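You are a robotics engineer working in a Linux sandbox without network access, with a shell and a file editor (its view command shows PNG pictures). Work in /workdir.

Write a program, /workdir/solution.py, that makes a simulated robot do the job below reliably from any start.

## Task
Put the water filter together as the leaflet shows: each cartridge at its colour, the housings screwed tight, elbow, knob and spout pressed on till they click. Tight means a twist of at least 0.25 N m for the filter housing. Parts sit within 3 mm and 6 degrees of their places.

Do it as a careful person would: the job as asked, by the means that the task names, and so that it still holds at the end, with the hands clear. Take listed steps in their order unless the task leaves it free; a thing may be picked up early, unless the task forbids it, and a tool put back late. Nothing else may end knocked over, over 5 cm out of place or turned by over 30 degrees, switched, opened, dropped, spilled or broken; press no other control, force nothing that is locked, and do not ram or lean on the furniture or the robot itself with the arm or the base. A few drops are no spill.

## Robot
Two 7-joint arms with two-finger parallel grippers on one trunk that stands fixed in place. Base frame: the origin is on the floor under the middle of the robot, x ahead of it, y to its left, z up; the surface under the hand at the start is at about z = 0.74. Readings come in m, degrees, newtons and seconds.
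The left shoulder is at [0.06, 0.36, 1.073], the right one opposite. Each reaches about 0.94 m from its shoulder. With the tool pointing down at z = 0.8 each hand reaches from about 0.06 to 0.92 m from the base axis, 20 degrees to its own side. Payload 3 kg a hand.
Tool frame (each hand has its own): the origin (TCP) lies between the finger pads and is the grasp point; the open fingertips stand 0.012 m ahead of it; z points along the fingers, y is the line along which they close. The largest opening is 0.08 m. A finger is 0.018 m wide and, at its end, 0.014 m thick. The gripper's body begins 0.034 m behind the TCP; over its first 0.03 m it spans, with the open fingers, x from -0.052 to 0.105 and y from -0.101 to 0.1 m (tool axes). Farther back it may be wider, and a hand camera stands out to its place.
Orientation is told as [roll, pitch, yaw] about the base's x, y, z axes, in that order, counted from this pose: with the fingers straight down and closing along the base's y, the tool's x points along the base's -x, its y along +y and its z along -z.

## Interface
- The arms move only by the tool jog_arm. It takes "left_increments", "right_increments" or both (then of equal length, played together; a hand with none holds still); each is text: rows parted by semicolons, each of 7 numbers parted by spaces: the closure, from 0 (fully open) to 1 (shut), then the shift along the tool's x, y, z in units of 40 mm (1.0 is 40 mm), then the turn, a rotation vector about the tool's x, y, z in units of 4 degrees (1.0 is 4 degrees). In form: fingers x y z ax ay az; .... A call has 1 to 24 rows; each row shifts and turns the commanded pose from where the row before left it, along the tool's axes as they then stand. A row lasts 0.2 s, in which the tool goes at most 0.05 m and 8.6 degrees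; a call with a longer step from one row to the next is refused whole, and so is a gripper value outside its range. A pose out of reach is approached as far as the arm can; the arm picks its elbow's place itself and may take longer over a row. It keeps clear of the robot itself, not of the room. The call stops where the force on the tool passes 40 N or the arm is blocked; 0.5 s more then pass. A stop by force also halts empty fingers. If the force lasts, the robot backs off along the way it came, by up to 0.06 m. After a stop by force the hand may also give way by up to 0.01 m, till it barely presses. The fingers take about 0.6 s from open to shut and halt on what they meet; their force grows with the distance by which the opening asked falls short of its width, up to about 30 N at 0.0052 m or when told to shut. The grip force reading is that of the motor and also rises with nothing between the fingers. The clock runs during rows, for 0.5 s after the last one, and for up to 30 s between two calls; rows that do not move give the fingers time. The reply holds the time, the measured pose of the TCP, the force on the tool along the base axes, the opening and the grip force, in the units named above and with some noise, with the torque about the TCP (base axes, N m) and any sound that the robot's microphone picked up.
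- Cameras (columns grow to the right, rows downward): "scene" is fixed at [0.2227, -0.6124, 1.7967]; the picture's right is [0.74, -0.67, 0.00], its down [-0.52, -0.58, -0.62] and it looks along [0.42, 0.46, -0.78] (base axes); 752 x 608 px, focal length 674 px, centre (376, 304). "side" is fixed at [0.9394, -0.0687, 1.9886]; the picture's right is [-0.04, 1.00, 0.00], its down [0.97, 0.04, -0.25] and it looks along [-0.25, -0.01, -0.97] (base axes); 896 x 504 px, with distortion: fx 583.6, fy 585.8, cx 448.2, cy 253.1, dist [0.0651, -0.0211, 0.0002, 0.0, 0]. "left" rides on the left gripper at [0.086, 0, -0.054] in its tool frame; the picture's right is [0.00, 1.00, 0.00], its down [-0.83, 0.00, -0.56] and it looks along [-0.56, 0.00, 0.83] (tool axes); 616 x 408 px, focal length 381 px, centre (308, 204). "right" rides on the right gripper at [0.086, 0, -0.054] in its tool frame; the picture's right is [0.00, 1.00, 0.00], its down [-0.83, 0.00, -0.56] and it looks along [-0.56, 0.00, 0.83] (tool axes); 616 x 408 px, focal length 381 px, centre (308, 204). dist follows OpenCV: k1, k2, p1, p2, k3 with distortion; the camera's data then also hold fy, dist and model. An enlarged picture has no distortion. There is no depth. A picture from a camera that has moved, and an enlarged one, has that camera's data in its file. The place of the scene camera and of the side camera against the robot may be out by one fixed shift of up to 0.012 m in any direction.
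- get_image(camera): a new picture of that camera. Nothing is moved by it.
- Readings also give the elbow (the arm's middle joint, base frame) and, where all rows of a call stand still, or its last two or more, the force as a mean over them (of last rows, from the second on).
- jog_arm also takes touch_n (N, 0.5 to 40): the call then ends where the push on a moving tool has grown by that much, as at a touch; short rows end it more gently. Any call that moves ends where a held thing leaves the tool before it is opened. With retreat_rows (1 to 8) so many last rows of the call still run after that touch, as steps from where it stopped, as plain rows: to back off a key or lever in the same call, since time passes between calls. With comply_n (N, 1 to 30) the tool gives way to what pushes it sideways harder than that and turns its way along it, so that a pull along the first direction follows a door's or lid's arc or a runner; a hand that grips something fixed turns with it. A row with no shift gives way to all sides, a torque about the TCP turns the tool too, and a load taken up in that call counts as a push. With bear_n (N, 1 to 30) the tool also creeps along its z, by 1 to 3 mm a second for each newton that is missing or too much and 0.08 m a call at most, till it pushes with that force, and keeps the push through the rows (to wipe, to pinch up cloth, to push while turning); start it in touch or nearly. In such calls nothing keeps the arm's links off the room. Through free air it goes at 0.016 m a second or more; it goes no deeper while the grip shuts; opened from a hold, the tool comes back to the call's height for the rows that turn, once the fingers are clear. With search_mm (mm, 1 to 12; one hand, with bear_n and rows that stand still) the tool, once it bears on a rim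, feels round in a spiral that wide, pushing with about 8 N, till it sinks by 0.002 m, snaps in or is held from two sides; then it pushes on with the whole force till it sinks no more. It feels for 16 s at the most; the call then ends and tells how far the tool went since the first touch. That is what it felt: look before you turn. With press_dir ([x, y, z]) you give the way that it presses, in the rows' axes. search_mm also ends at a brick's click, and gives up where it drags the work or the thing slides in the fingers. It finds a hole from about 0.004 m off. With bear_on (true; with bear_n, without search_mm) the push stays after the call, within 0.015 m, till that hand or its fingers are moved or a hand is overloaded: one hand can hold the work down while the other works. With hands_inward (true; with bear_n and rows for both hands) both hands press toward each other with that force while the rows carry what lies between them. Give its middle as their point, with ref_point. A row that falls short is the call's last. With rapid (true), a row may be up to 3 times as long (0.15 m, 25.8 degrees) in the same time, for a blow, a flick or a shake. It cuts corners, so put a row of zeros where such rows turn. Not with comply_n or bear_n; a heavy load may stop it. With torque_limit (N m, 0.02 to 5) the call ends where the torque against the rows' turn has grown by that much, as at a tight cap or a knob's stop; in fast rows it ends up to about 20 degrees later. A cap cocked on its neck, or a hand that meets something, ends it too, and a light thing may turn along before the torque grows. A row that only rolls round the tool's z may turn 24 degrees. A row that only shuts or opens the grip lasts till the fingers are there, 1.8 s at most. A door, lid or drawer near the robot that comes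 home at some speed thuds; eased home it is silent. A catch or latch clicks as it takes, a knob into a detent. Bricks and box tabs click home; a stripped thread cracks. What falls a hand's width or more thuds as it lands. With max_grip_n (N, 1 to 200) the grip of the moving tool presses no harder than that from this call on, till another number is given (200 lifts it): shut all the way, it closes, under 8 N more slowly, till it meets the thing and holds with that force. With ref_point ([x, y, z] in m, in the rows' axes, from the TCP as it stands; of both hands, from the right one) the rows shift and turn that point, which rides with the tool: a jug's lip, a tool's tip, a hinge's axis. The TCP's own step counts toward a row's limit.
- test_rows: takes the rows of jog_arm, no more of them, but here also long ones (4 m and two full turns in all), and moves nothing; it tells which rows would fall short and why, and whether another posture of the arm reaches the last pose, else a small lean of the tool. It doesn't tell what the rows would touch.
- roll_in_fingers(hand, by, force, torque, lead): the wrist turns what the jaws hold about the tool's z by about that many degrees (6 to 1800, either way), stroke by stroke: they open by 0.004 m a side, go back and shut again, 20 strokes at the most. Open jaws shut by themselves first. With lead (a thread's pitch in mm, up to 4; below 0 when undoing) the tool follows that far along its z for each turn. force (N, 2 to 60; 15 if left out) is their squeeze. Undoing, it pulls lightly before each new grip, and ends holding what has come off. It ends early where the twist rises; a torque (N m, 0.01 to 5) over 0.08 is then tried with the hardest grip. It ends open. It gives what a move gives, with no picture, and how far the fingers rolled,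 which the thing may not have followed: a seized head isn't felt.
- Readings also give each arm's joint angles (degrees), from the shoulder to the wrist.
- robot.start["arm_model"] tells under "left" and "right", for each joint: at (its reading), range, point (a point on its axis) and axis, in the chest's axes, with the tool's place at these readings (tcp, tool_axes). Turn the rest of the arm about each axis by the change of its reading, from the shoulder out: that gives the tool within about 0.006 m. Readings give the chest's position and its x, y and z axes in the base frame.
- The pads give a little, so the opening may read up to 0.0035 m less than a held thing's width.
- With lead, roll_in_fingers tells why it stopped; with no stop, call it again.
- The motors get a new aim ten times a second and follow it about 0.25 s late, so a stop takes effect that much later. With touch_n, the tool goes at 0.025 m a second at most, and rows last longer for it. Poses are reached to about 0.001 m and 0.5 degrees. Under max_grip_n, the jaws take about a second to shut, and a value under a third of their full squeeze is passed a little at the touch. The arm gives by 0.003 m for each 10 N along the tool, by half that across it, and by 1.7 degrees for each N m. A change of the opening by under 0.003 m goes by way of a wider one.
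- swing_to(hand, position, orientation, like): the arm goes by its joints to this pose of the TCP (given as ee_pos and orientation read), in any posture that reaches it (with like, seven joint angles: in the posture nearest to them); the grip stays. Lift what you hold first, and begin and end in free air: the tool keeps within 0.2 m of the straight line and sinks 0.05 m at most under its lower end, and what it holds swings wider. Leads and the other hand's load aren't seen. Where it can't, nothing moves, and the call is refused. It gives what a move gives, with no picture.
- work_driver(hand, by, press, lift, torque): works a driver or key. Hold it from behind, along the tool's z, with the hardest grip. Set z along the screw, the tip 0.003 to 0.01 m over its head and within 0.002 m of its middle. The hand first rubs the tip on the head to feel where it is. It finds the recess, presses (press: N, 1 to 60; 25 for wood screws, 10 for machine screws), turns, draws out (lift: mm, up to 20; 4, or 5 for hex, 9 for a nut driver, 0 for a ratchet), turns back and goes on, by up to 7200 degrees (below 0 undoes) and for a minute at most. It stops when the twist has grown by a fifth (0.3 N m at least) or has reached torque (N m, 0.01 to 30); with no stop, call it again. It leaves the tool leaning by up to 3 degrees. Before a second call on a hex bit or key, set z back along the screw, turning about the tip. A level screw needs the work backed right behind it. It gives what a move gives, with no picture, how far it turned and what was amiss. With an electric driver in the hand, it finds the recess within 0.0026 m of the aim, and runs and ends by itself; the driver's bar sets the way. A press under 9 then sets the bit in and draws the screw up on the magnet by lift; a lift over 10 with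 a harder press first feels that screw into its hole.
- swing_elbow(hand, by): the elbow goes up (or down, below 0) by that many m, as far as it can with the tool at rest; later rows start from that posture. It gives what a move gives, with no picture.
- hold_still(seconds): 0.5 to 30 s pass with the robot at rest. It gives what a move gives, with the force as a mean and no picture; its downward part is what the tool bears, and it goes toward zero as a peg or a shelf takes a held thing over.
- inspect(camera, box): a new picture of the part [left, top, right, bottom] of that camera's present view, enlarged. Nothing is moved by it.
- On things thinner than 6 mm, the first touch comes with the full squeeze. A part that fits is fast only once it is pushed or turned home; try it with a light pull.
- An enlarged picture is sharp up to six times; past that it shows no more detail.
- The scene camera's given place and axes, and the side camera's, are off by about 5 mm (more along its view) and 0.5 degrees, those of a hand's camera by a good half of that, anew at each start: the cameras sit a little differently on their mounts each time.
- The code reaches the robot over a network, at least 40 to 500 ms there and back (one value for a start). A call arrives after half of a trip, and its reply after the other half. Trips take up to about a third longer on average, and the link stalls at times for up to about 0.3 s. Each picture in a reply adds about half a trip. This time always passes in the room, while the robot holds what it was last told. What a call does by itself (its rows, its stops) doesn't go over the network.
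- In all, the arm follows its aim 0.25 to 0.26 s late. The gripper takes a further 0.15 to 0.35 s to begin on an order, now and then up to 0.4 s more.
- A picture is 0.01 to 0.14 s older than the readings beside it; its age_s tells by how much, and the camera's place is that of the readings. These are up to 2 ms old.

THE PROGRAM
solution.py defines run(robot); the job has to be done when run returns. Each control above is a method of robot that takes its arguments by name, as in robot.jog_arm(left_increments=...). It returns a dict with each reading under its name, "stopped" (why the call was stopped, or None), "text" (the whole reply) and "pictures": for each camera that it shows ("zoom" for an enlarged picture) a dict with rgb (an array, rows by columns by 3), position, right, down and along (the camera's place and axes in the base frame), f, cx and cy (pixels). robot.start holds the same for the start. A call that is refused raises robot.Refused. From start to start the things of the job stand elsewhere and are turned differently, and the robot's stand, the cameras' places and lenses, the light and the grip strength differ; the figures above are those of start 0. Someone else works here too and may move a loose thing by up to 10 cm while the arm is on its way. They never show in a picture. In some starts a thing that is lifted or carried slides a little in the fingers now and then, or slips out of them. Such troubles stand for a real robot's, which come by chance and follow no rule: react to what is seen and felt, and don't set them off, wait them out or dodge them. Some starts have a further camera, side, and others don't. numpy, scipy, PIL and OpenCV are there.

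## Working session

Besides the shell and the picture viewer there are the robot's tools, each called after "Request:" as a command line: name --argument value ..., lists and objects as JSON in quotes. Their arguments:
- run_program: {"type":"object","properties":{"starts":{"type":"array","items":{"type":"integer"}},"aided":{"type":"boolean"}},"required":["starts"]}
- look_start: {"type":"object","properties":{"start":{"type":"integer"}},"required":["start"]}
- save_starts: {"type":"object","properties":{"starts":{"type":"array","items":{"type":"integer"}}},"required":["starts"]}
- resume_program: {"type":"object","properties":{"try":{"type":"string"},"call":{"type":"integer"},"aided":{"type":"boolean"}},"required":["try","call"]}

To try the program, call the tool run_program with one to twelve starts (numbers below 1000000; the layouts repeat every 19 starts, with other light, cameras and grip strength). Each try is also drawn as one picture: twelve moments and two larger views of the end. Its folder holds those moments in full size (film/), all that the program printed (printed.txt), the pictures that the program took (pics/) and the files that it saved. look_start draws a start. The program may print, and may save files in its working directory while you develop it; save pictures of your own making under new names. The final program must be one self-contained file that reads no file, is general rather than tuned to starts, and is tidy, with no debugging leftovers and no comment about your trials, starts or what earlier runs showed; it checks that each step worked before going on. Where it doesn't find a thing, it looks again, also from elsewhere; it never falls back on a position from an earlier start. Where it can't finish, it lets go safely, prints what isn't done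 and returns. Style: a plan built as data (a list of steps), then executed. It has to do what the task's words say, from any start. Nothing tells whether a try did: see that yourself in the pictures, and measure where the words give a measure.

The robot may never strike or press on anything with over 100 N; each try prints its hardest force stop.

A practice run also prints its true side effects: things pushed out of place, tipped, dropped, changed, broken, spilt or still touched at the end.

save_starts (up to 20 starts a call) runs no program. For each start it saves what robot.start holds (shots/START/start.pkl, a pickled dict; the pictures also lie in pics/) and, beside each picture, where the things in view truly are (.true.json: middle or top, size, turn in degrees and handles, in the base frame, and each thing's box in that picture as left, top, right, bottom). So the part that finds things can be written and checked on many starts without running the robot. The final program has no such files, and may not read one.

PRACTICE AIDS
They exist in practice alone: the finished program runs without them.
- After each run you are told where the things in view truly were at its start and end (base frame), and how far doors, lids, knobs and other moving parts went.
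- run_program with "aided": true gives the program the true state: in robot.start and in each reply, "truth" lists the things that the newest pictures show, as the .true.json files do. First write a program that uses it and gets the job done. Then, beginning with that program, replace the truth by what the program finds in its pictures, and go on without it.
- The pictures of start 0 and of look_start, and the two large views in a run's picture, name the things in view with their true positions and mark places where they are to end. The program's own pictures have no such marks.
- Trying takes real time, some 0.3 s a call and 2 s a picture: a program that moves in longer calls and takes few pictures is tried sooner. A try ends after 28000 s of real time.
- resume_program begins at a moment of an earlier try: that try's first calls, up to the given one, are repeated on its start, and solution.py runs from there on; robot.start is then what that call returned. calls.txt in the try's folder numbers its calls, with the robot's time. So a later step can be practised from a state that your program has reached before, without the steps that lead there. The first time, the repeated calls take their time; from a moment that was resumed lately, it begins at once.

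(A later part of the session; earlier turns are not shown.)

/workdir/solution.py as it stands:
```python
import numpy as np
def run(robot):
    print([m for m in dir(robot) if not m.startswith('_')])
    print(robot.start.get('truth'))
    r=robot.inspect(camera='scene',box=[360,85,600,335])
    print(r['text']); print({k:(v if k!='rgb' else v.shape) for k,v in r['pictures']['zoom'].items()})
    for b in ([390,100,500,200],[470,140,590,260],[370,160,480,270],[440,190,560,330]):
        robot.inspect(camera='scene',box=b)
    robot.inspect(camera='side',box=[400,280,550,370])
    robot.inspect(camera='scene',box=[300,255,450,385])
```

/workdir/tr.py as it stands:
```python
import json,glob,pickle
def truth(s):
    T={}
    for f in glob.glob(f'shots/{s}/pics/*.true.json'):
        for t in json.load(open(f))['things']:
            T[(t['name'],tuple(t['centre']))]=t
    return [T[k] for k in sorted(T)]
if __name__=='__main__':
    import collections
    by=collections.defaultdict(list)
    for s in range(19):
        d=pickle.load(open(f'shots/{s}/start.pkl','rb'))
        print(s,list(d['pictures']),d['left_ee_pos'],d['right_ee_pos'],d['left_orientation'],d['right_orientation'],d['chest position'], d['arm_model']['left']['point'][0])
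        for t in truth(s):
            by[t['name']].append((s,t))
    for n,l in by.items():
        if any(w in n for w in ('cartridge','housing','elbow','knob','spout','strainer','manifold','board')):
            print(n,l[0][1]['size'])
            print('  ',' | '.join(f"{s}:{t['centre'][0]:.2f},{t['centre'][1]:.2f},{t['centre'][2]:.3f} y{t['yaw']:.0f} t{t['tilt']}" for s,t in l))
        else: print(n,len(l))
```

```bash
cd /workdir; ls -R runs; cat runs/002_start0/printed.txt | cut -c1-400; cat runs/002_start0/calls.txt
```

```text
runs:
002_start0

runs/002_start0:
calls.txt
film
film.png
pics
printed.txt
solution.py

runs/002_start0/film:
00_0s.png
01_0s.png
02_0s.png
03_0s.png
04_0s.png
05_0s.png
06_4s.png
07_4s.png
08_4s.png
09_4s.png
10_4s.png
11_4s.png

runs/002_start0/pics:
000_left.json
000_left.png
000_right.json
000_right.png
000_scene.json
000_scene.png
000_side.json
000_side.png
001_zoom.json
001_zoom.png
002_zoom.json
002_zoom.png
003_zoom.json
003_zoom.png
004_zoom.json
004_zoom.png
005_zoom.json
005_zoom.png
006_zoom.json
006_zoom.png
007_zoom.json
007_zoom.png
['Refused', 'start']
[{'name': 'sealing ring', 'centre': [0.639, 0.212, 0.76], 'size': [0.056, 0.056, 0.005], 'yaw': 88.0, 'tilt': 0, 'foot_top_z': [0.758, 0.763]}, {'name': 'sediment cartridge', 'centre': [0.832, 0.276, 0.795], 'size': [0.036, 0.036, 0.095], 'yaw': -17.0, 'tilt': 0, 'foot_top_z': [0.748, 0.843]}, {'name': 'sealing ring', 'centre': [0.734, 0.21, 0.76], 'size': [0.056, 0.056, 0.005], 'yaw': 88.0, 'tilt
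2.43 times; it has an f, cx and cy of its own
{'position': array([ 0.2227, -0.6124,  1.7967]), 'right': array([ 0.7435, -0.6687,  0.    ]), 'down': array([-0.5223, -0.5808, -0.6244]), 'along': array([ 0.4175,  0.4643, -0.7811]), 'f': 1640.0, 'cx': 123.1, 'cy': 532.6, 'age_s': 0.065, 'rgb': (608, 752, 3)}
1 0.3 s inspect
2 0.8 s inspect
3 1.4 s inspect
4 2.0 s inspect
5 2.6 s inspect
6 3.2 s inspect
7 3.8 s inspect
```

View /workdir/runs/002_start0/pics/001_zoom.png

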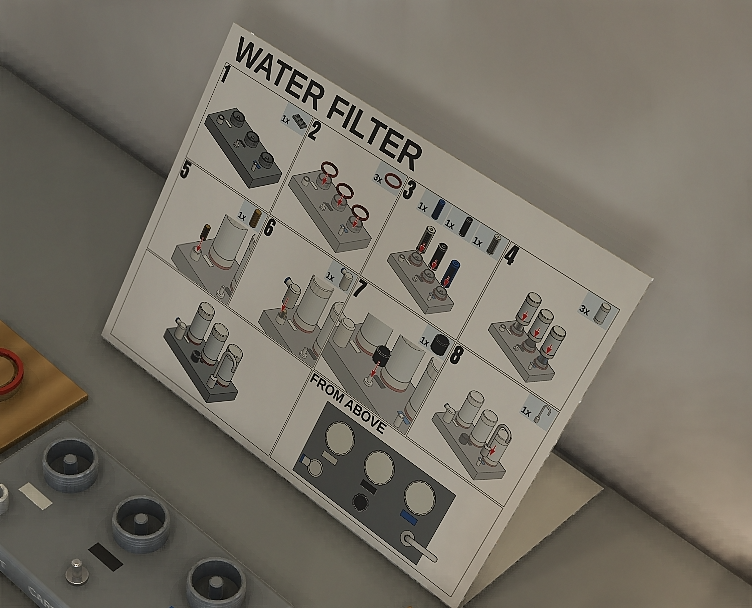

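```bash
cd /workdir; cat > mont.py <<'E'
import sys
from PIL import Image, ImageDraw
def mont(out,files,cols=2,scale=1.0,label=True):
    ims=[Image.open(f).convert('RGB') for f in files]
    ims=[i.resize((int(i.width*scale),int(i.height*scale)),Image.LANCZOS) for i in ims]
    w=max(i.width for i in ims);h=max(i.height for i in ims)
    W=Image.new('RGB',(w*cols,h*((len(ims)+cols-1)//cols)))
    for k,i in enumerate(ims):
        if label: ImageDraw.Draw(i).text((3,3),files[k].replace('/workdir/','').replace('runs/','').replace('pics/',''),fill=(255,255,0))
        W.paste(i,(w*(k%cols),h*(k//cols)))
    W.save(out)
if __name__=='__main__':
    mont(sys.argv[1],sys.argv[4:],int(sys.argv[2]),float(sys.argv[3]))
E
python3 mont.py view/m.png 3 1 runs/002_start0/pics/00[2-7]_zoom.png
```

```text
(no output)
```

View /workdir/view/m.png

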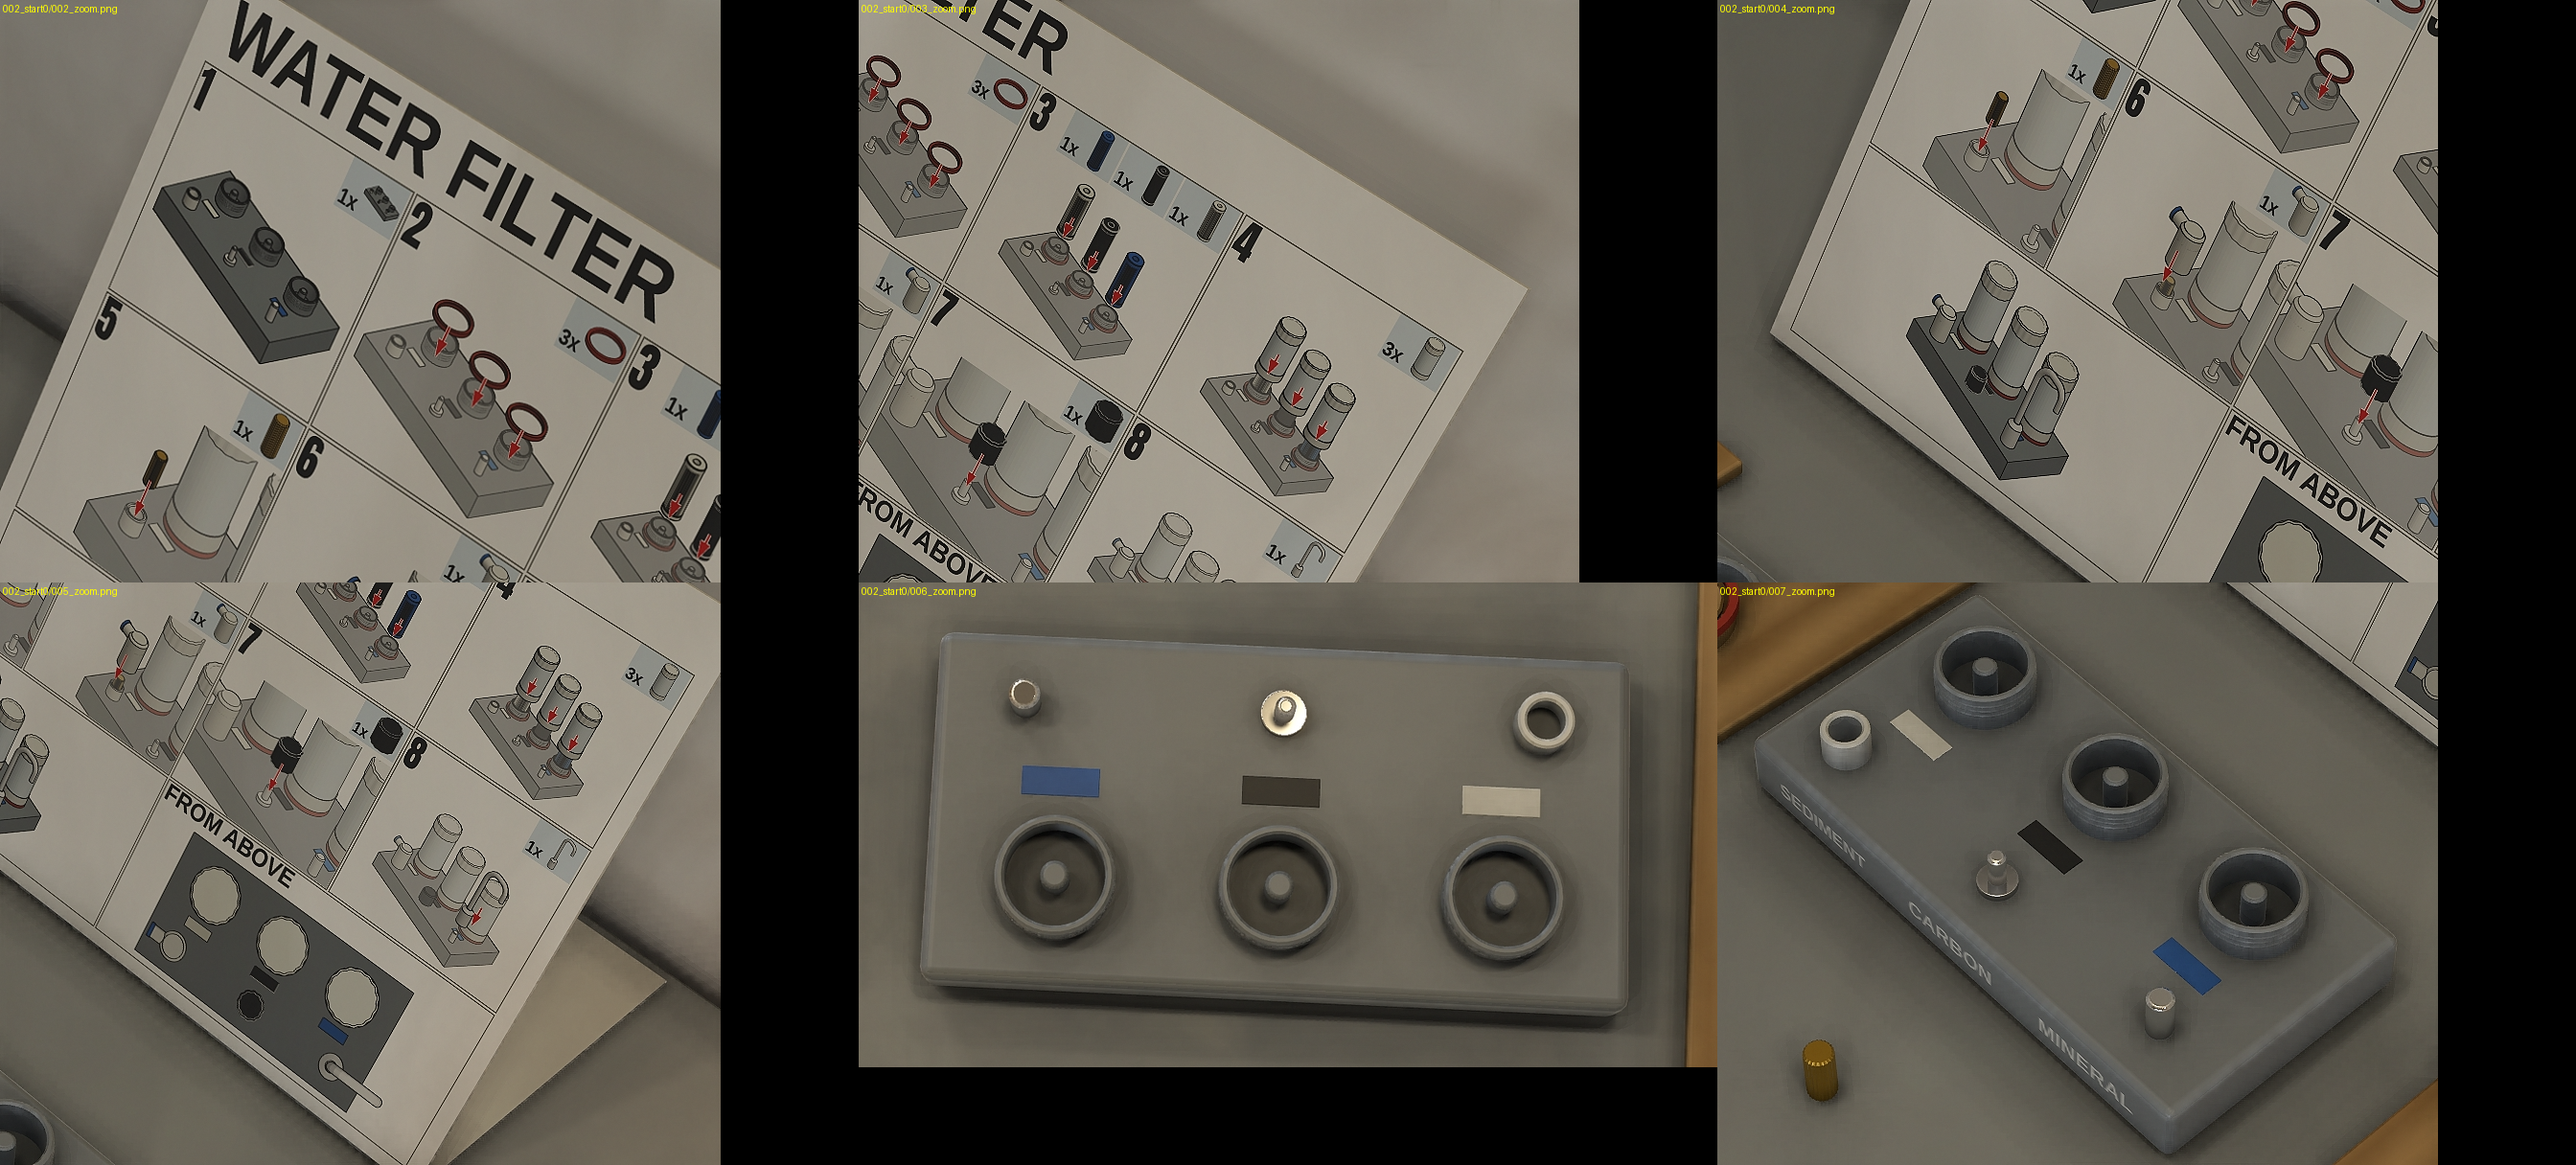

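```bash
cd /workdir; python3 -c "
import tr
for s in range(19):
  for t in tr.truth(s):
    if 'base' in t['name']: print(s,t['centre'],t['yaw'],end=' | ')
"; cat > exlib.py <<'E'
import numpy as np, time, pickle
from scipy.spatial.transform import Rotation as Rot
R0=np.diag([-1.,1,-1])
def rpy(o): return Rot.from_euler('xyz',o,degrees=True).as_matrix()@R0
def torpy(R): return Rot.from_matrix(R@R0).as_euler('xyz',degrees=True)
class X:
    def __init__(s,robot):
        s.r=robot; s.last=robot.start; s.g={'left':0.,'right':0.}; s.log=[]
        for h in s.g: s.g[h]=0. if s.last[h+'_grip_width']>.078 else 1.
    def call(s,name,**k):
        t=time.time(); r=getattr(s.r,name)(**k)
        if 'left_ee_pos' in r: s.last=r
        s.dt=time.time()-t
        return r
    def pose(s,h): return np.array(s.last[h+'_ee_pos']),rpy(s.last[h+'_orientation'])
    def rows(s,h,p,R,step=.04,astep=8):
        p0,R0_=s.pose(h); rv=Rot.from_matrix(R0_.T@R).as_rotvec()
        n=int(max(1,np.ceil(np.linalg.norm(p-p0)/step),np.ceil(np.degrees(np.linalg.norm(rv))/astep)))
        out=[]
        for i in range(n):
            Ri=R0_@Rot.from_rotvec(rv*i/n).as_matrix()
            out.append([s.g[h],*(Ri.T@(p-p0)/n/.04),*(np.degrees(rv)/n/4)])
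        return out
    def jog(s,h,rows,**k):
        return s.call('jog_arm',**{h+'_increments':'; '.join(' '.join(f'{v:.5f}' for v in r) for r in rows)},**k)
    def move(s,h,p,R,step=.04,astep=8,**k):
        p=np.array(p,float)
        if np.ndim(R)==1: R=rpy(R)
        rows=s.rows(h,p,R,step,astep)
        for i in range(0,len(rows),24):
            r=s.jog(h,rows[i:i+24],**k)
            if r['stopped']: break
        q,Q=s.pose(h)
        print('move',h,np.round(p,4),'err',np.round((q-p)*1e3,1),np.round(np.degrees(Rot.from_matrix(Q@R.T).as_rotvec()),2),'F',r[h+'_wrist_force'],'w',r[h+'_grip_width'],'t',r['time'],'real %.1f'%s.dt,r['stopped'],list(r.get('pictures',{})))
        return r
    def pic(s,cam,box=None):
        r=s.call('get_image',camera=cam) if box is None else s.call('inspect',camera=cam,box=[float(b) for b in box])
        p=dict(r['pictures'][cam if box is None else 'zoom']); p['cam']=cam; p['box']=box
        p['read']={k:v for k,v in s.last.items() if k not in('pictures','text')}
        s.log.append(p); return p
    def save(s,n='log.pkl'): pickle.dump(s.log,open(n,'wb'))
def proj(p,X):
    d=np.asarray(X)-p['position']; z=d@p['along']
    return np.stack([p['cx']+p['f']*(d@p['right'])/z,p['cy']+p['f']*(d@p['down'])/z],-1)
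E
cat > ex.py <<'E'
def run(robot):
    import os; print(os.getcwd(),os.listdir('.'),os.cpu_count())
    x=X(robot)
    r=x.move('left',[.5,.45,1.1],[0,0,0]); print(r['text']); print(r.keys())
    r=x.call('get_image',camera='left'); print(x.dt,r['text'],r.keys())
    r=x.call('hold_still',seconds=1); print(x.dt,r['text'])
    r=x.call('test_rows',left_increments='0 -20 0 0 0 0 0'); print(x.dt,r)
    r=x.call('swing_to',hand='right',position=[.5,-.3,1.05],orientation=[0,0,0]); print(x.dt,r['text'])
    x.move('left',[.66,.04,.93],[0,0,0]); x.pic('left')
    x.move('left',[.66,.04,.93],[0,0,0]); x.pic('left')
    x.move('left',[.72,.04,1.0],[0,34,0]); x.pic('left')
    x.move('left',[.70,.04,.95],[0,0,-60]); x.pic('left')
    x.move('left',[.70,.04,.95],[0,0,60]); x.pic('left')
    x.move('left',[.55,.3,1.05],[0,0,0]); x.pic('left')
    x.move('right',[.65,-.3,.95],[0,0,0]); x.pic('right')
    x.save()
E
cat exlib.py ex.py > solution.py
```

```text
1 [0.667, -0.022, 0.768] -90.0 | 2 [0.667, 0.128, 0.768] -90.0 | 3 [0.667, 0.028, 0.768] -90.0 | 4 [0.667, -0.072, 0.768] -90.0 | 5 [0.667, 0.128, 0.768] -90.0 | 6 [0.717, -0.022, 0.768] -90.0 | 7 [0.667, 0.028, 0.768] -90.0 | 8 [0.667, 0.128, 0.768] -90.0 | 9 [0.667, 0.128, 0.768] -90.0 | 10 [0.667, 0.078, 0.768] -90.0 | 11 [0.717, -0.022, 0.768] -90.0 | 12 [0.717, -0.022, 0.768] -90.0 | 13 [0.667, 0.128, 0.768] -90.0 | 14 [0.667, -0.022, 0.768] -90.0 | 15 [0.667, 0.028, 0.768] -90.0 | 16 [0.667, -0.072, 0.768] -90.0 | 17 [0.667, 0.128, 0.768] -90.0 | 18 [0.717, 0.078, 0.768] -90.0 | 
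```

Request:
run_program --starts '[8]' --aided true

```text
start 8: the program ran to its end; ended at 26 s after 19 calls; force stops 0; side effects: none; picture: runs/003_start8/film.png
truly, at the start (base frame, m): sealing ring middle [0.573, 0.385, 0.76], turned 90.0 degrees; sediment cartridge middle [0.8, 0.256, 0.757], turned -173.0 degrees; sealing ring middle [0.668, 0.385, 0.76], turned 90.0 degrees; carbon cartridge middle [0.386, 0.319, 0.787], turned -169.0 degrees; sealing ring middle [0.763, 0.386, 0.76], turned 90.0 degrees; mineral cartridge middle [0.638, 0.463, 0.795], turned -179.0 degrees; thimble strainer middle [0.68, -0.17, 0.762], turned -35.0 degrees; filter housing middle [0.442, -0.14, 0.794], turned -4.0 degrees; filter housing middle [0.667, -0.237, 0.802], turned 90.0 degrees; filter housing middle [0.756, -0.28, 0.802], turned 14.0 degrees; inlet elbow middle [0.635, -0.034, 0.755], turned 148.0 degrees; tap knob middle [0.719, -0.047, 0.758], turned -113.0 degrees; swivel spout middle [0.775, -0.126, 0.821], turned -90.0 degrees; cartridge board middle [0.667, 0.44, 0.75], turned -90.0 degrees; housing board middle [0.667, -0.177, 0.754], turned -90.0 degrees; water filter base middle [0.667, 0.128, 0.768], turned -90.0 degrees
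truly, at the end (base frame, m): sealing ring middle [0.573, 0.385, 0.76], turned 90.0 degrees; sediment cartridge middle [0.8, 0.256, 0.757], turned -173.0 degrees; sealing ring middle [0.668, 0.385, 0.76], turned 90.0 degrees; carbon cartridge middle [0.386, 0.319, 0.787], turned -169.0 degrees; sealing ring middle [0.763, 0.386, 0.76], turned 90.0 degrees; mineral cartridge middle [0.638, 0.463, 0.795], turned -179.0 degrees; thimble strainer middle [0.68, -0.17, 0.762], turned -35.0 degrees; filter housing middle [0.442, -0.14, 0.794], turned -4.0 degrees; filter housing middle [0.667, -0.237, 0.802], turned 90.0 degrees; filter housing middle [0.756, -0.28, 0.802], turned 14.0 degrees; inlet elbow middle [0.635, -0.034, 0.755], turned 148.0 degrees; tap knob middle [0.719, -0.047, 0.758], turned -113.0 degrees; swivel spout middle [0.775, -0.126, 0.821], turned -90.0 degrees; housing board middle [0.667, -0.177, 0.754], turned -90.0 degrees; address label middle [0.632, -0.612, 0.815], turned -90.0 degrees; cartridge board middle [0.667, 0.44, 0.75], turned -90.0 degrees
e': [0.056, 0.056, 0.108], 'yaw': 14.0, 'tilt': 0, 'foot_top_z': [0.748, 0.856]}, {'name': 'inlet elbow', 'centre': [0.635, -0.034, 0.755], 'size': [0.046, 0.03, 0.043], 'yaw': 148.0, 'tilt': 78, 'foot_top_z': [0.727, 0.784]}, {'name': 'tap knob', 'centre': [0.719, -0.047, 0.758], 'size': [0.03, 0.03, 0.024], 'yaw': -113.0, 'tilt': 29, 'foot_top_z': [0.738, 0.778]}, {'name': 'swivel spout', 'centre': [0.775, -0.126, 0.821], 'size': [0.074, 0.026, 0.147], 'yaw': -90.0, 'tilt': 0, 'foot_top_z': [0.748, 0.895]}, {'name': 'housing board', 'centre': [0.667, -0.177, 0.754], 'size': [0.245, 0.3, 0.028], 'yaw': -90.0, 'tilt': 0, 'foot_top_z': [0.74, 0.768]}, {'name': 'cartridge board', 'centre': [0.667, 0.44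, 0.75], 'size': [0.245, 0.3, 0.021], 'yaw': -90.0, 'tilt': 0, 'foot_top_z': [0.74, 0.761]}, {'name': 'water filter base', 'centre': [0.667, 0.128, 0.768], 'size': [0.27, 0.135, 0.056], 'yaw': -90.0, 'tilt': 0, 'foot_top_z': [0.74, 0.796]}], 'pictures': {}}
1.43961763381958 time: 5.7
left_ee_pos: [0.4996, 0.4496, 1.1008]
left_orientation: [0.0, 0.0, 0.0]
left_wrist_force: [-0.4, 0.8, 0.6]
left_moment: [0.02, 0.02, 0.01]
left_grip_width: 0.0801
left_grip_force: 0.1
left_joint angles: [-3.1, -18.5, -7.8, 133.9, -2.7, 64.5, -9.3]
left_elbow: [0.034, 0.3708, 1.3994]
right_ee_pos: [0.4997, -0.3004, 1.0501]
right_orientation: [0.0, 0.0, 0.0]
right_wrist_force: [0.3, -0.7, -0.2]
right_moment: [-0.03, -0.03, 0.0]
right_grip_width: 0.0799
right_grip_force: 0.0
right_joint angles: [1.7, -16.5, 5.8, 139.8, 2.0, 56.6, 6.1]
right_elbow: [0.048, -0.3509, 1.401]
chest position: [-0.0, -0.0, 1.073]
chest axes: [[1.0, -0.0001, 0.0], [0.0001, 1.0, 0.0], [0.0, 0.0, 1.0]]
move left [0.66 0.04 0.93] err [2.8 0.2 1.6] [0.  0.  0.1] F [-1.0, 0.2, -1.0] w 0.0801 t 9.5 real 4.7 None []
move left [0.66 0.04 0.93] err [-1.1 -1.2 -1. ] [0. 0. 0.] F [0.5, -0.4, -0.4] w 0.0801 t 11.5 real 1.6 None []
move left [0.72 0.04 1.  ] err [-19.9   1.1 -25.1] [ -0.18 -10.3   -0.  ] F [-0.2, 0.4, 0.6] w 0.0801 t 13.5 real 1.7 None []
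move left [0.7  0.04 0.95] err [-0.4  1.6  1.8] [ 0.19 -0.12 -0.1 ] F [-0.6, 0.3, 0.1] w 0.0801 t 16.4 real 2.4 None []
move left [0.7  0.04 0.95] err [ 0.2 -1.7  0.6] [0.15 0.26 0.3 ] F [-0.1, -0.4, 0.9] w 0.0801 t 20.6 real 4.5 None []
move left [0.55 0.3  1.05] err [-1.   0.6 -0.1] [-0.1 -0.4 -0.5] F [-0.4, 0.0, 0.4] w 0.0801 t 23.1 real 2.2 None []
move right [ 0.65 -0.3   0.95] err [-0.8 -3.6  2.9] [-0.   0.2  0.1] F [0.1, 0.4, 0.7] w 0.0799 t 25.1 real 1.4 None []
```

```bash
cd /workdir; d=$(ls -d runs/* | tail -1); ls $d $d/pics; cat $d/printed.txt | cut -c1-700
```

```text
runs/003_start8:
calls.txt
film
film.png
log.pkl
pics
printed.txt
solution.py

runs/003_start8/pics:
000_left.json
000_left.png
000_right.json
000_right.png
000_scene.json
000_scene.png
000_side.json
000_side.png
002_left.json
002_left.png
008_left.json
008_left.png
011_left.json
011_left.png
013_left.json
013_left.png
015_left.json
015_left.png
018_left.json
018_left.png
021_left.json
021_left.png
023_right.json
023_right.png
/workdir/runs/003_start8 ['.link', 'solution.py', 'printed.txt', 'pics'] 2
move left [0.5  0.45 1.1 ] err [-0.7 -0.5  0.6] [-0.1 -0.1 -0. ] F [0.1, -0.7, 0.6] w 0.0801 t 1.7 real 1.4 None []
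time: 1.7
left_ee_pos: [0.4993, 0.4495, 1.1006]
left_orientation: [-0.1, -0.1, 0.0]
left_wrist_force: [0.1, -0.7, 0.6]
left_moment: [0.01, -0.01, -0.02]
left_grip_width: 0.0801
left_grip_force: 0.2
left_joint angles: [-3.0, -18.7, -7.9, 134.0, -2.6, 64.4, -9.4]
left_elbow: [0.034, 0.3708, 1.3994]
right_ee_pos: [0.6047, -0.1544, 1.0652]
right_orientation: [0.0, 0.0, 0.1]
right_wrist_force: [-0.5, 0.6, 0.7]
right_moment: [0.01, 0.04, -0.01]
right_grip_width: 0.0799
right_grip_force: 0.0
right_joint angles: [15.5, 6.2, 5.3, 111.6, -0.6, 62.2, 21.1]
right_elbow: [0.1686, -0.3238, 1.3792]
left joints allow a turn about the tool's z of: [240.0, -130.0]
chest position: [0.0002, -0.0001, 1.073]
chest axes: [[1.0, 0.0001, -0.0002], [-0.0001, 1.0, 0.0001], [0.0002, -0.0001, 1.0]]
dict_keys(['stopped', 'text', 'time', 'left_ee_pos', 'left_orientation', 'left_wrist_force', 'left_moment', 'left_grip_width', 'left_grip_force', 'left_joint angles', 'left_elbow', 'right_ee_pos', 'right_orientation', 'right_wrist_force', 'right_moment', 'right_grip_width', 'right_grip_force', 'right_joint angles', 'right_elbow', "left joints allow a turn about the tool's z of", 'chest position', 'chest axes', 'truth', 'pictures'])
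0.8711512088775635 taken dict_keys(['stopped', 'text', 'taken', 'truth', 'pictures'])
1.0323126316070557 time: 3.6
left_ee_pos: [0.4991, 0.4498, 1.1009]
left_orientation: [0.0, 0.0, 0.1]
left_wrist_force: [0.3, -1.2, 0.9]
left_mean force: [0.11, -0.03, -0.04]
left_moment: [-0.02, 0.01, 0.01]
left_grip_width: 0.0801
left_grip_force: 0.1
left_joint angles: [-3.1, -18.6, -7.8, 134.0, -2.8, 64.5, -9.2]
left_elbow: [0.034, 0.3708, 1.3994]
right_ee_pos: [0.6044, -0.154, 1.0654]
right_orientation: [0.0, 0.0, 0.1]
right_wrist_force: [-0.3, 0.5, 0.1]
right_mean force: [-0.05, -0.12, 0.13]
right_moment: [0.01, -0.02, 0.02]
right_grip_width: 0.0799
right_grip_force: 0.1
right_joint angles: [15.5, 6.2, 5.4, 111.6, -0.7, 62.2, 21.1]
right_elbow: [0.1686, -0.3238, 1.3792]
chest position: [-0.0, -0.0, 1.073]
chest axes: [[1.0, 0.0, 0.0], [0.0, 1.0, 0.0], [0.0, 0.0, 1.0]]
0.5930838584899902 {'stopped': None, 'text': 'left hand would fall short: row 1 (row 1: the arm is stretched; short by 0.476 m and 0.0 degrees; no clear posture reaches the last pose from here)', 'left hand would fall short': 'row 1 (row 1: the arm is stretched; short by 0.476 m and 0.0 degrees; no clear posture reaches the last pose from here)', 'truth': [{'name': 'sealing ring', 'centre': [0.573, 0.385, 0.76], 'size': [0.056, 0.056, 0.005], 'yaw': 90.0, 'tilt': 0, 'foot_top_z': [0.758, 0.763]}, {'name': 'sediment cartridge', 'centre': [0.8, 0.256, 0.757], 'size': [0.036, 0.036, 0.095], 'yaw': -173.0, 'tilt': 90, 'foot_top_z': [0.735, 0.779]}, {'name': 'sealing ring', 'centre': [0.668, 0.38
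1.43961763381958 time: 5.7
left_ee_pos: [0.4996, 0.4496, 1.1008]
left_orientation: [0.0, 0.0, 0.0]
left_wrist_force: [-0.4, 0.8, 0.6]
left_moment: [0.02, 0.02, 0.01]
left_grip_width: 0.0801
left_grip_force: 0.1
left_joint angles: [-3.1, -18.5, -7.8, 133.9, -2.7, 64.5, -9.3]
left_elbow: [0.034, 0.3708, 1.3994]
right_ee_pos: [0.4997, -0.3004, 1.0501]
right_orientation: [0.0, 0.0, 0.0]
right_wrist_force: [0.3, -0.7, -0.2]
right_moment: [-0.03, -0.03, 0.0]
right_grip_width: 0.0799
right_grip_force: 0.0
right_joint angles: [1.7, -16.5, 5.8, 139.8, 2.0, 56.6, 6.1]
right_elbow: [0.048, -0.3509, 1.401]
chest position: [-0.0, -0.0, 1.073]
chest axes: [[1.0, -0.0001, 0.0], [0.0001, 1.0, 0.0], [0.0, 0.0, 1.0]]
move left [0.66 0.04 0.93] err [2.8 0.2 1.6] [0.  0.  0.1] F [-1.0, 0.2, -1.0] w 0.0801 t 9.5 real 4.7 None []
move left [0.66 0.04 0.93] err [-1.1 -1.2 -1. ] [0. 0. 0.] F [0.5, -0.4, -0.4] w 0.0801 t 11.5 real 1.6 None []
move left [0.72 0.04 1.  ] err [-19.9   1.1 -25.1] [ -0.18 -10.3   -0.  ] F [-0.2, 0.4, 0.6] w 0.0801 t 13.5 real 1.7 None []
move left [0.7  0.04 0.95] err [-0.4  1.6  1.8] [ 0.19 -0.12 -0.1 ] F [-0.6, 0.3, 0.1] w 0.0801 t 16.4 real 2.4 None []
move left [0.7  0.04 0.95] err [ 0.2 -1.7  0.6] [0.15 0.26 0.3 ] F [-0.1, -0.4, 0.9] w 0.0801 t 20.6 real 4.5 None []
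move left [0.55 0.3  1.05] err [-1.   0.6 -0.1] [-0.1 -0.4 -0.5] F [-0.4, 0.0, 0.4] w 0.0801 t 23.1 real 2.2 None []
move right [ 0.65 -0.3   0.95] err [-0.8 -3.6  2.9] [-0.   0.2  0.1] F [0.1, 0.4, 0.7] w 0.0799 t 25.1 real 1.4 None []
```

```bash
cd /workdir; d=runs/003_start8; python3 mont.py view/m.png 3 1 $d/pics/0{08,13,15,18,21,23}*.png; python3 -c "
import pickle,numpy as np
exec(open('exlib.py').read())
L=pickle.load(open('$d/log.pkl','rb'))
for p in L:
    h=p['cam'];r=p['read'];R=rpy(r[h+'_orientation']);t=np.array(r[h+'_ee_pos'])
    print(h,np.round(R.T@(p['position']-t),4),np.round(R.T@p['right'],4),np.round(R.T@p['along'],4),p['f'],p['cx'],p['cy'],p['rgb'].shape,p['age_s'])
for s in range(19):
    d=pickle.load(open(f'shots/{s}/start.pkl','rb'))
    print(s,[(c,p['rgb'].shape[:2],p['f'],'dist' in p) for c,p in d['pictures'].items()],d['pictures']['side']['position'],[np.round(R0.T@(d['pictures'][h]['position']-np.array(d[h+'_ee_pos'])),4).tolist() for h in ('left','right')])
"
```

```text
left [ 0.0866 -0.     -0.054 ] [-8.e-04  1.e+00  1.e-03] [-0.563  -0.0012  0.8265] 380.7 308.0 204.0 (408, 616, 3) 0.08
left [ 0.0862  0.     -0.0537] [3.e-04 1.e+00 6.e-04] [-5.631e-01 -3.000e-04  8.264e-01] 380.7 308.0 204.0 (408, 616, 3) 0.072
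left [ 0.0865  0.0003 -0.0539] [-1.e-04  1.e+00  1.e-04] [-5.621e-01 -1.000e-04  8.270e-01] 380.7 308.0 204.0 (408, 616, 3) 0.097
left [ 0.0862 -0.0003 -0.054 ] [-3.e-04  1.e+00 -4.e-04] [-5.624e-01  2.000e-04  8.268e-01] 380.7 308.0 204.0 (408, 616, 3) 0.069
left [ 0.0862  0.0005 -0.0538] [-0.0037  1.      0.0013] [-0.562  -0.0031  0.8272] 380.7 308.0 204.0 (408, 616, 3) 0.089
left [ 0.0863 -0.0005 -0.0538] [ 3.e-03  1.e+00 -6.e-04] [-0.5622  0.0022  0.827 ] 380.7 308.0 204.0 (408, 616, 3) 0.092
right [ 0.0868  0.0008 -0.0546] [-5.e-04  1.e+00  9.e-04] [-0.5646 -0.001   0.8254] 380.7 308.0 204.0 (408, 616, 3) 0.102
0 [('scene', (608, 752), 674.4, False), ('right', (408, 616), 380.7, False), ('left', (408, 616), 380.7, False), ('side', (504, 896), 583.6, True)] [ 0.9394 -0.0687  1.9886] [[0.0859, -0.0003, -0.0539], [0.0866, -0.0008, -0.0556]]
1 [('scene', (608, 752), 626.1, False), ('right', (408, 616), 380.7, False), ('left', (408, 616), 380.7, False), ('side', (504, 896), 662.2, True)] [-0.0517 -1.25    1.2777] [[0.0858, -0.0003, -0.0538], [0.0862, -0.0009, -0.0556]]
2 [('scene', (608, 752), 561.6, False), ('right', (408, 616), 380.7, False), ('left', (408, 616), 380.7, False), ('side', (504, 896), 662.2, True)] [0.1285 0.2935 2.1216] [[0.0863, 0.0, -0.0537], [0.0856, 0.0004, -0.0554]]
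3 [('scene', (608, 752), 581.5, False), ('right', (408, 616), 380.7, False), ('left', (408, 616), 380.7, False), ('side', (504, 896), 662.2, True)] [ 0.2991 -0.9773  1.2477] [[0.0864, -0.0003, -0.0535], [0.0866, -0.0005, -0.0557]]
4 [('scene', (608, 752), 518.2, False), ('right', (408, 616), 380.7, False), ('left', (408, 616), 380.7, False), ('side', (504, 896), 394.7, True)] [0.3938 0.14   1.8774] [[0.0862, -0.0001, -0.0538], [0.0869, 0.0003, -0.055]]
5 [('scene', (608, 752), 593.1, False), ('right', (408, 616), 380.7, False), ('left', (408, 616), 380.7, False), ('side', (504, 896), 435.8, True)] [0.3871 0.4261 1.796 ] [[0.0865, -0.0003, -0.0538], [0.0865, 0.0002, -0.0553]]
6 [('scene', (608, 752), 835.2, False), ('right', (408, 616), 380.7, False), ('left', (408, 616), 380.7, False), ('side', (504, 896), 662.2, True)] [0.9283 0.0207 1.8706] [[0.0865, -0.0001, -0.0537], [0.0868, 0.0002, -0.0557]]
7 [('scene', (608, 752), 664.1, False), ('right', (408, 616), 380.7, False), ('left', (408, 616), 380.7, False), ('side', (504, 896), 662.2, True)] [ 0.0043 -1.133   1.4369] [[0.0863, 0.0002, -0.054], [0.0858, 0.0003, -0.0549]]
8 [('scene', (608, 752), 835.2, False), ('right', (408, 616), 380.7, False), ('left', (408, 616), 380.7, False), ('side', (504, 896), 595.3, True)] [0.5411 0.33   2.1981] [[0.0866, 0.0, -0.0537], [0.0862, 0.0004, -0.0554]]
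9 [('scene', (608, 752), 610.5, False), ('right', (408, 616), 380.7, False), ('left', (408, 616), 380.7, False), ('side', (504, 896), 589.4, True)] [0.3172 0.1228 1.9302] [[0.0866, -0.0004, -0.0537], [0.0871, 0.0001, -0.0555]]
10 [('scene', (608, 752), 835.2, False), ('right', (408, 616), 380.7, False), ('left', (408, 616), 380.7, False), ('side', (504, 896), 555.1, True)] [0.6527 0.0764 2.0051] [[0.086, -0.0001, -0.0539], [0.0858, -0.0004, -0.0548]]
11 [('scene', (608, 752), 541.9, False), ('right', (408, 616), 380.7, False), ('left', (408, 616), 380.7, False), ('side', (504, 896), 559.6, True)] [0.1958 0.2102 2.2019] [[0.0861, 0.0003, -0.0538], [0.0856, 0.0, -0.0552]]
12 [('scene', (608, 752), 594.2, False), ('right', (408, 616), 380.7, False), ('left', (408, 616), 380.7, False), ('side', (504, 896), 662.2, True)] [-0.167  -0.7306  2.2457] [[0.0862, 0.0001, -0.0539], [0.0861, -0.0002, -0.055]]
13 [('scene', (608, 752), 585.0, False), ('right', (408, 616), 380.7, False), ('left', (408, 616), 380.7, False), ('side', (504, 896), 662.2, True)] [ 0.0917 -0.0611  2.1887] [[0.086, -0.0002, -0.0538], [0.0861, -0.0009, -0.0554]]
14 [('scene', (608, 752), 702.3, False), ('right', (408, 616), 380.7, False), ('left', (408, 616), 380.7, False), ('side', (504, 896), 501.4, True)] [0.3556 0.0386 1.9214] [[0.086, 0.0, -0.0541], [0.0864, -0.0005, -0.0551]]
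15 [('scene', (608, 752), 525.0, False), ('right', (408, 616), 380.7, False), ('left', (408, 616), 380.7, False), ('side', (504, 896), 662.2, True)] [ 0.0886 -1.1828  1.2985] [[0.0862, -0.0002, -0.0539], [0.0868, 0.0, -0.0552]]
16 [('scene', (608, 752), 603.7, False), ('right', (408, 616), 380.7, False), ('left', (408, 616), 380.7, False), ('side', (504, 896), 549.7, True)] [ 0.3438 -0.3134  1.8627] [[0.0861, 0.0001, -0.0539], [0.0859, 0.0, -0.0553]]
17 [('scene', (608, 752), 495.9, False), ('right', (408, 616), 380.7, False), ('left', (408, 616), 380.7, False), ('side', (504, 896), 547.9, True)] [0.2211 0.4299 2.2043] [[0.0862, 0.0, -0.0537], [0.0858, -0.0004, -0.0554]]
18 [('scene', (608, 752), 646.3, False), ('right', (408, 616), 380.7, False), ('left', (408, 616), 380.7, False), ('side', (504, 896), 444.4, True)] [ 0.69   -0.1013  1.9915] [[0.0864, -0.0002, -0.0538], [0.0868, -0.0002, -0.0551]]
```

View /workdir/view/m.png

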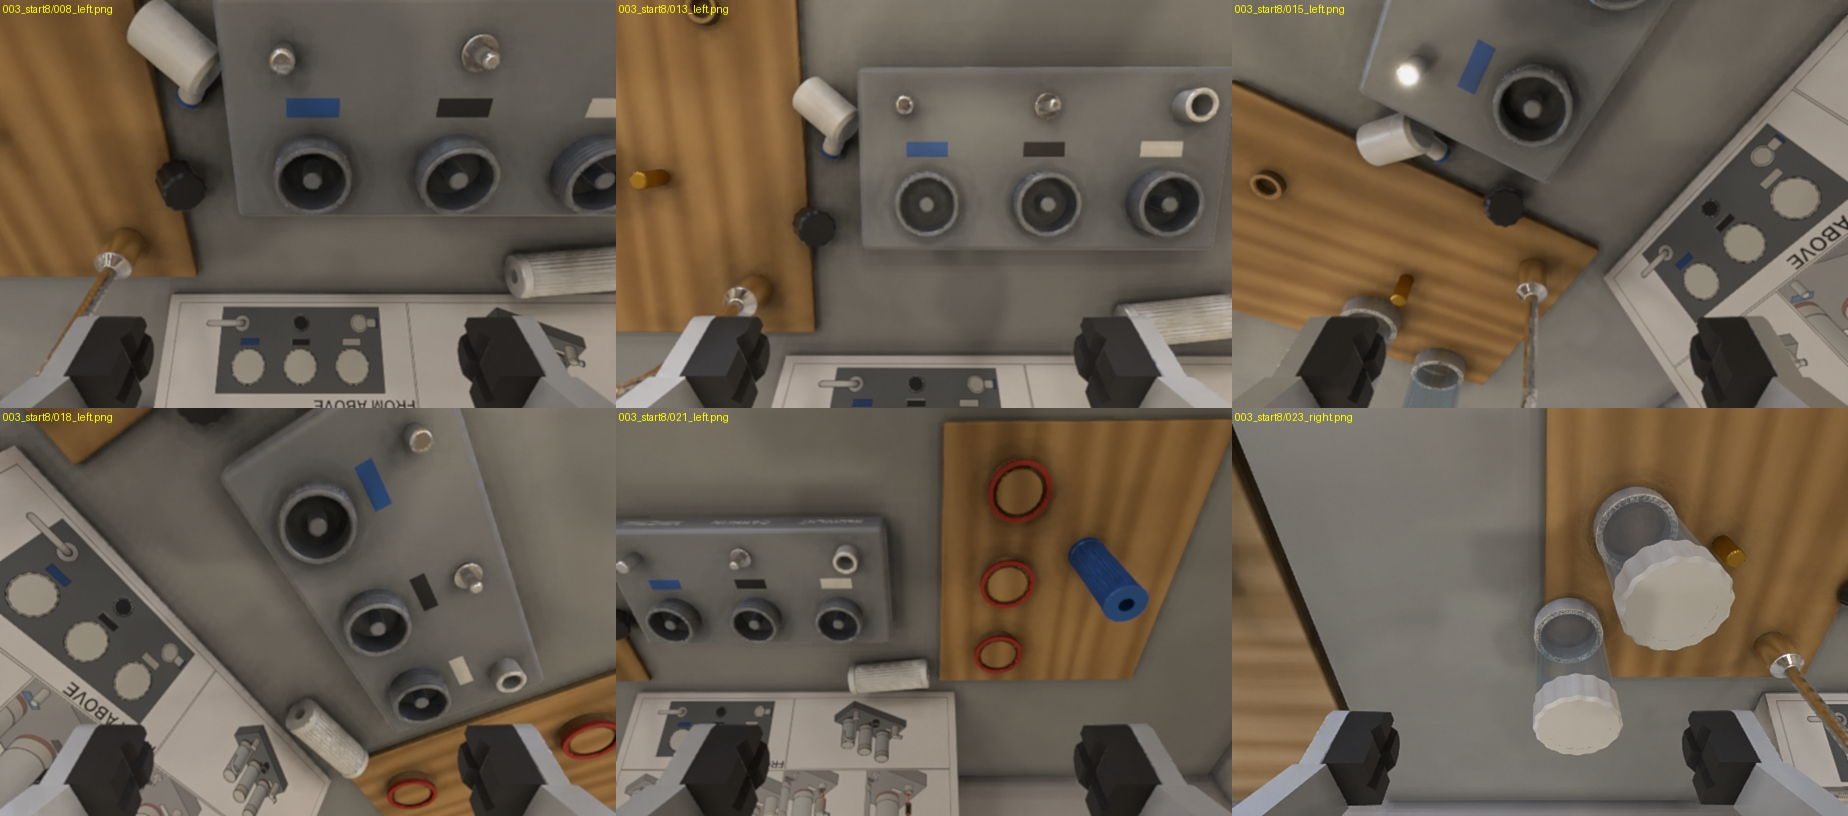

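```bash
cd /workdir; cat >> exlib.py <<'E'
def lookpose(target,along,dist,right=(0,1,0)):
    along=np.array(along,float);along/=np.linalg.norm(along);right=np.array(right,float);right-=along*(right@along);right/=np.linalg.norm(right)
    down=np.cross(along,right)
    C=np.array([[0,1,0],[-.8272,0,-.5619],[-.5619,0,.8272]]).T
    R=np.stack([right,down,along],1)@C.T
    return np.array(target)-along*dist-R@[.086,0,-.054],R
def zoombox(p,X,rad):
    c=proj(p,X);z=(np.asarray(X)-p['position'])@p['along'];h=rad*p['f']/z;H,W=p['rgb'].shape[:2];w=h*W/H
    w=min(w,W/2);h=min(h,H/2)
    cx=np.clip(c[0],w,W-w);cy=np.clip(c[1],h,H-h)
    return [round(cx-w),round(cy-h),round(cx+w),round(cy+h)]
import builtins
def print(*a):
    with open('log.txt','a') as f: builtins.print(*a,file=f)
E
cat > ex.py <<'E'
def run(robot):
    x=X(robot)
    def still(h,n=3):
        r=x.jog(h,[[x.g[h],0,0,0,0,0,0]]*n); print('  still',r[h+'_ee_pos'],r[h+'_orientation'],r['time'])
    x.move('right',[.45,-.45,1.1],[0,0,0])
    x.move('left',[.6,.1,1.0],[0,0,0])
    still('left',1);still('left',1);still('left',5)
    for d in ([.0005,0,0],[.0005,0,0],[.0005,0,0],[-.0005,0,0],[-.0005,0,0],[-.0005,0,0],[0,.001,0],[0,.001,0],[0,-.001,0],[0,-.001,0],[0,0,.001],[0,0,.001],[0,0,-.002]):
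        r=x.jog('left',[[0,*(R0.T@d/.04),0,0,0]]); print(d,r['left_ee_pos'],r['left_orientation'],r['time'])
    B=np.array([.717,-.022,.78])
    def look(h,T,al,dist,right=(0,1,0),zs=()):
        p,R=lookpose(T,al,dist,right); x.move(h,p,R); x.jog(h,[[0]*7]*3); P=x.pic(h)
        for c,rad in zs: x.pic(h,zoombox(P,c,rad))
    zs=[(B+[0,.07,0],.075),(B+[0,-.07,0],.075)]
    look('left',B,[.3,0,-1],.3,zs=zs)
    look('left',B,[1,0,-.5],.3,zs=zs)
    look('left',B,[.5,-.6,-1],.3,(1,1,0),zs=zs)
    look('left',B,[.6,.3,-1],.3,(-.7,1,0),zs=zs)
    look('left',B,[0,-.7,-1],.28,(1,0,0),zs=zs)
    T={t['name']:np.array(t['centre']) for t in robot.start['truth']}
    print(T)
    for al,rt in (([.3,0,-1],(0,1,0)),([1,.0,-.45],(0,1,0))):
        look('left',[.72,.3,.78],al,.33,rt,zs=[(T['mineral cartridge'],.065),(T['sediment cartridge'],.065),(T['carbon cartridge'],.065),([.62,.21,.76],.04)])
    x.move('left',[.45,.45,1.1],[0,0,0])
    for al,rt in (([.3,0,-1],(0,1,0)),([.3,-.9,-.7],(1,.3,0)),([1,.3,-.6],(-.3,1,0))):
        look('right',[.72,-.33,.78],al,.38,rt,zs=[(T['inlet elbow'],.035),(T['tap knob'],.03),(T['thimble strainer'],.03),(T['swivel spout'],.09),([.64,-.37,.8],.075),([.51,-.37,.77],.075)])
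    x.move('right',[.45,-.55,1.1],[0,0,0])
    S=robot.start['pictures']['scene']
    for Rw in ([0,0,0],[0,0,90],[0,0,-90]):
        x.move('left',[.55,.0,1.05],Rw);x.jog('left',[[0]*7]*3)
        x.pic('scene',zoombox(S,[.55,0,1.13],.15)); x.pic('side',zoombox(robot.start['pictures']['side'],[.55,0,1.13],.15))
    x.save()
E
cat exlib.py ex.py > solution.py
```

```text
(no output)
```

Request:
run_program --starts '[12]' --aided true

```text
start 12: the program ran to its end; ended at 98 s after 98 calls; force stops 0; side effects: none; picture: runs/004_start12/film.png
truly, at the start (base frame, m): sealing ring middle [0.607, 0.215, 0.76], turned 91.0 degrees; sediment cartridge middle [0.911, 0.276, 0.787], turned 79.0 degrees; sealing ring middle [0.702, 0.216, 0.76], turned 91.0 degrees; carbon cartridge middle [0.626, 0.474, 0.787], turned -148.0 degrees; sealing ring middle [0.797, 0.218, 0.76], turned 91.0 degrees; mineral cartridge middle [0.759, 0.479, 0.787], turned 171.0 degrees; thimble strainer middle [0.638, -0.44, 0.762], turned 88.0 degrees; filter housing middle [0.507, -0.367, 0.767], turned -79.0 degrees; filter housing middle [0.639, -0.373, 0.802], turned -90.0 degrees; filter housing middle [0.847, -0.374, 0.802], turned -141.0 degrees; inlet elbow middle [0.679, -0.303, 0.77], turned -145.0 degrees; tap knob middle [0.723, -0.198, 0.758], turned -35.0 degrees; swivel spout middle [0.8, -0.263, 0.758], turned -83.0 degrees; cartridge board middle [0.702, 0.271, 0.75], turned -89.0 degrees; water filter base middle [0.717, -0.022, 0.768], turned -90.0 degrees; housing board middle [0.717, -0.327, 0.754], turned -90.0 degrees
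truly, at the end (base frame, m): sealing ring middle [0.607, 0.215, 0.76], turned 91.0 degrees; sediment cartridge middle [0.911, 0.276, 0.787], turned 79.0 degrees; sealing ring middle [0.702, 0.216, 0.76], turned 91.0 degrees; carbon cartridge middle [0.626, 0.474, 0.787], turned -148.0 degrees; sealing ring middle [0.797, 0.218, 0.76], turned 91.0 degrees; mineral cartridge middle [0.759, 0.479, 0.787], turned 171.0 degrees; thimble strainer middle [0.638, -0.44, 0.762], turned 88.0 degrees; filter housing middle [0.507, -0.367, 0.767], turned -79.0 degrees; filter housing middle [0.639, -0.373, 0.802], turned -90.0 degrees; filter housing middle [0.847, -0.374, 0.802], turned -141.0 degrees; inlet elbow middle [0.679, -0.303, 0.77], turned -145.0 degrees; tap knob middle [0.723, -0.198, 0.758], turned -35.0 degrees; swivel spout middle [0.8, -0.263, 0.758], turned -83.0 degrees; water filter base middle [0.717, -0.022, 0.768], turned -90.0 degrees; lemon curd jar middle [0.492, -0.772, 0.775], turned -90.0 degrees; address label middle [0.682, -0.762, 0.815], turned -90.0 degrees
```

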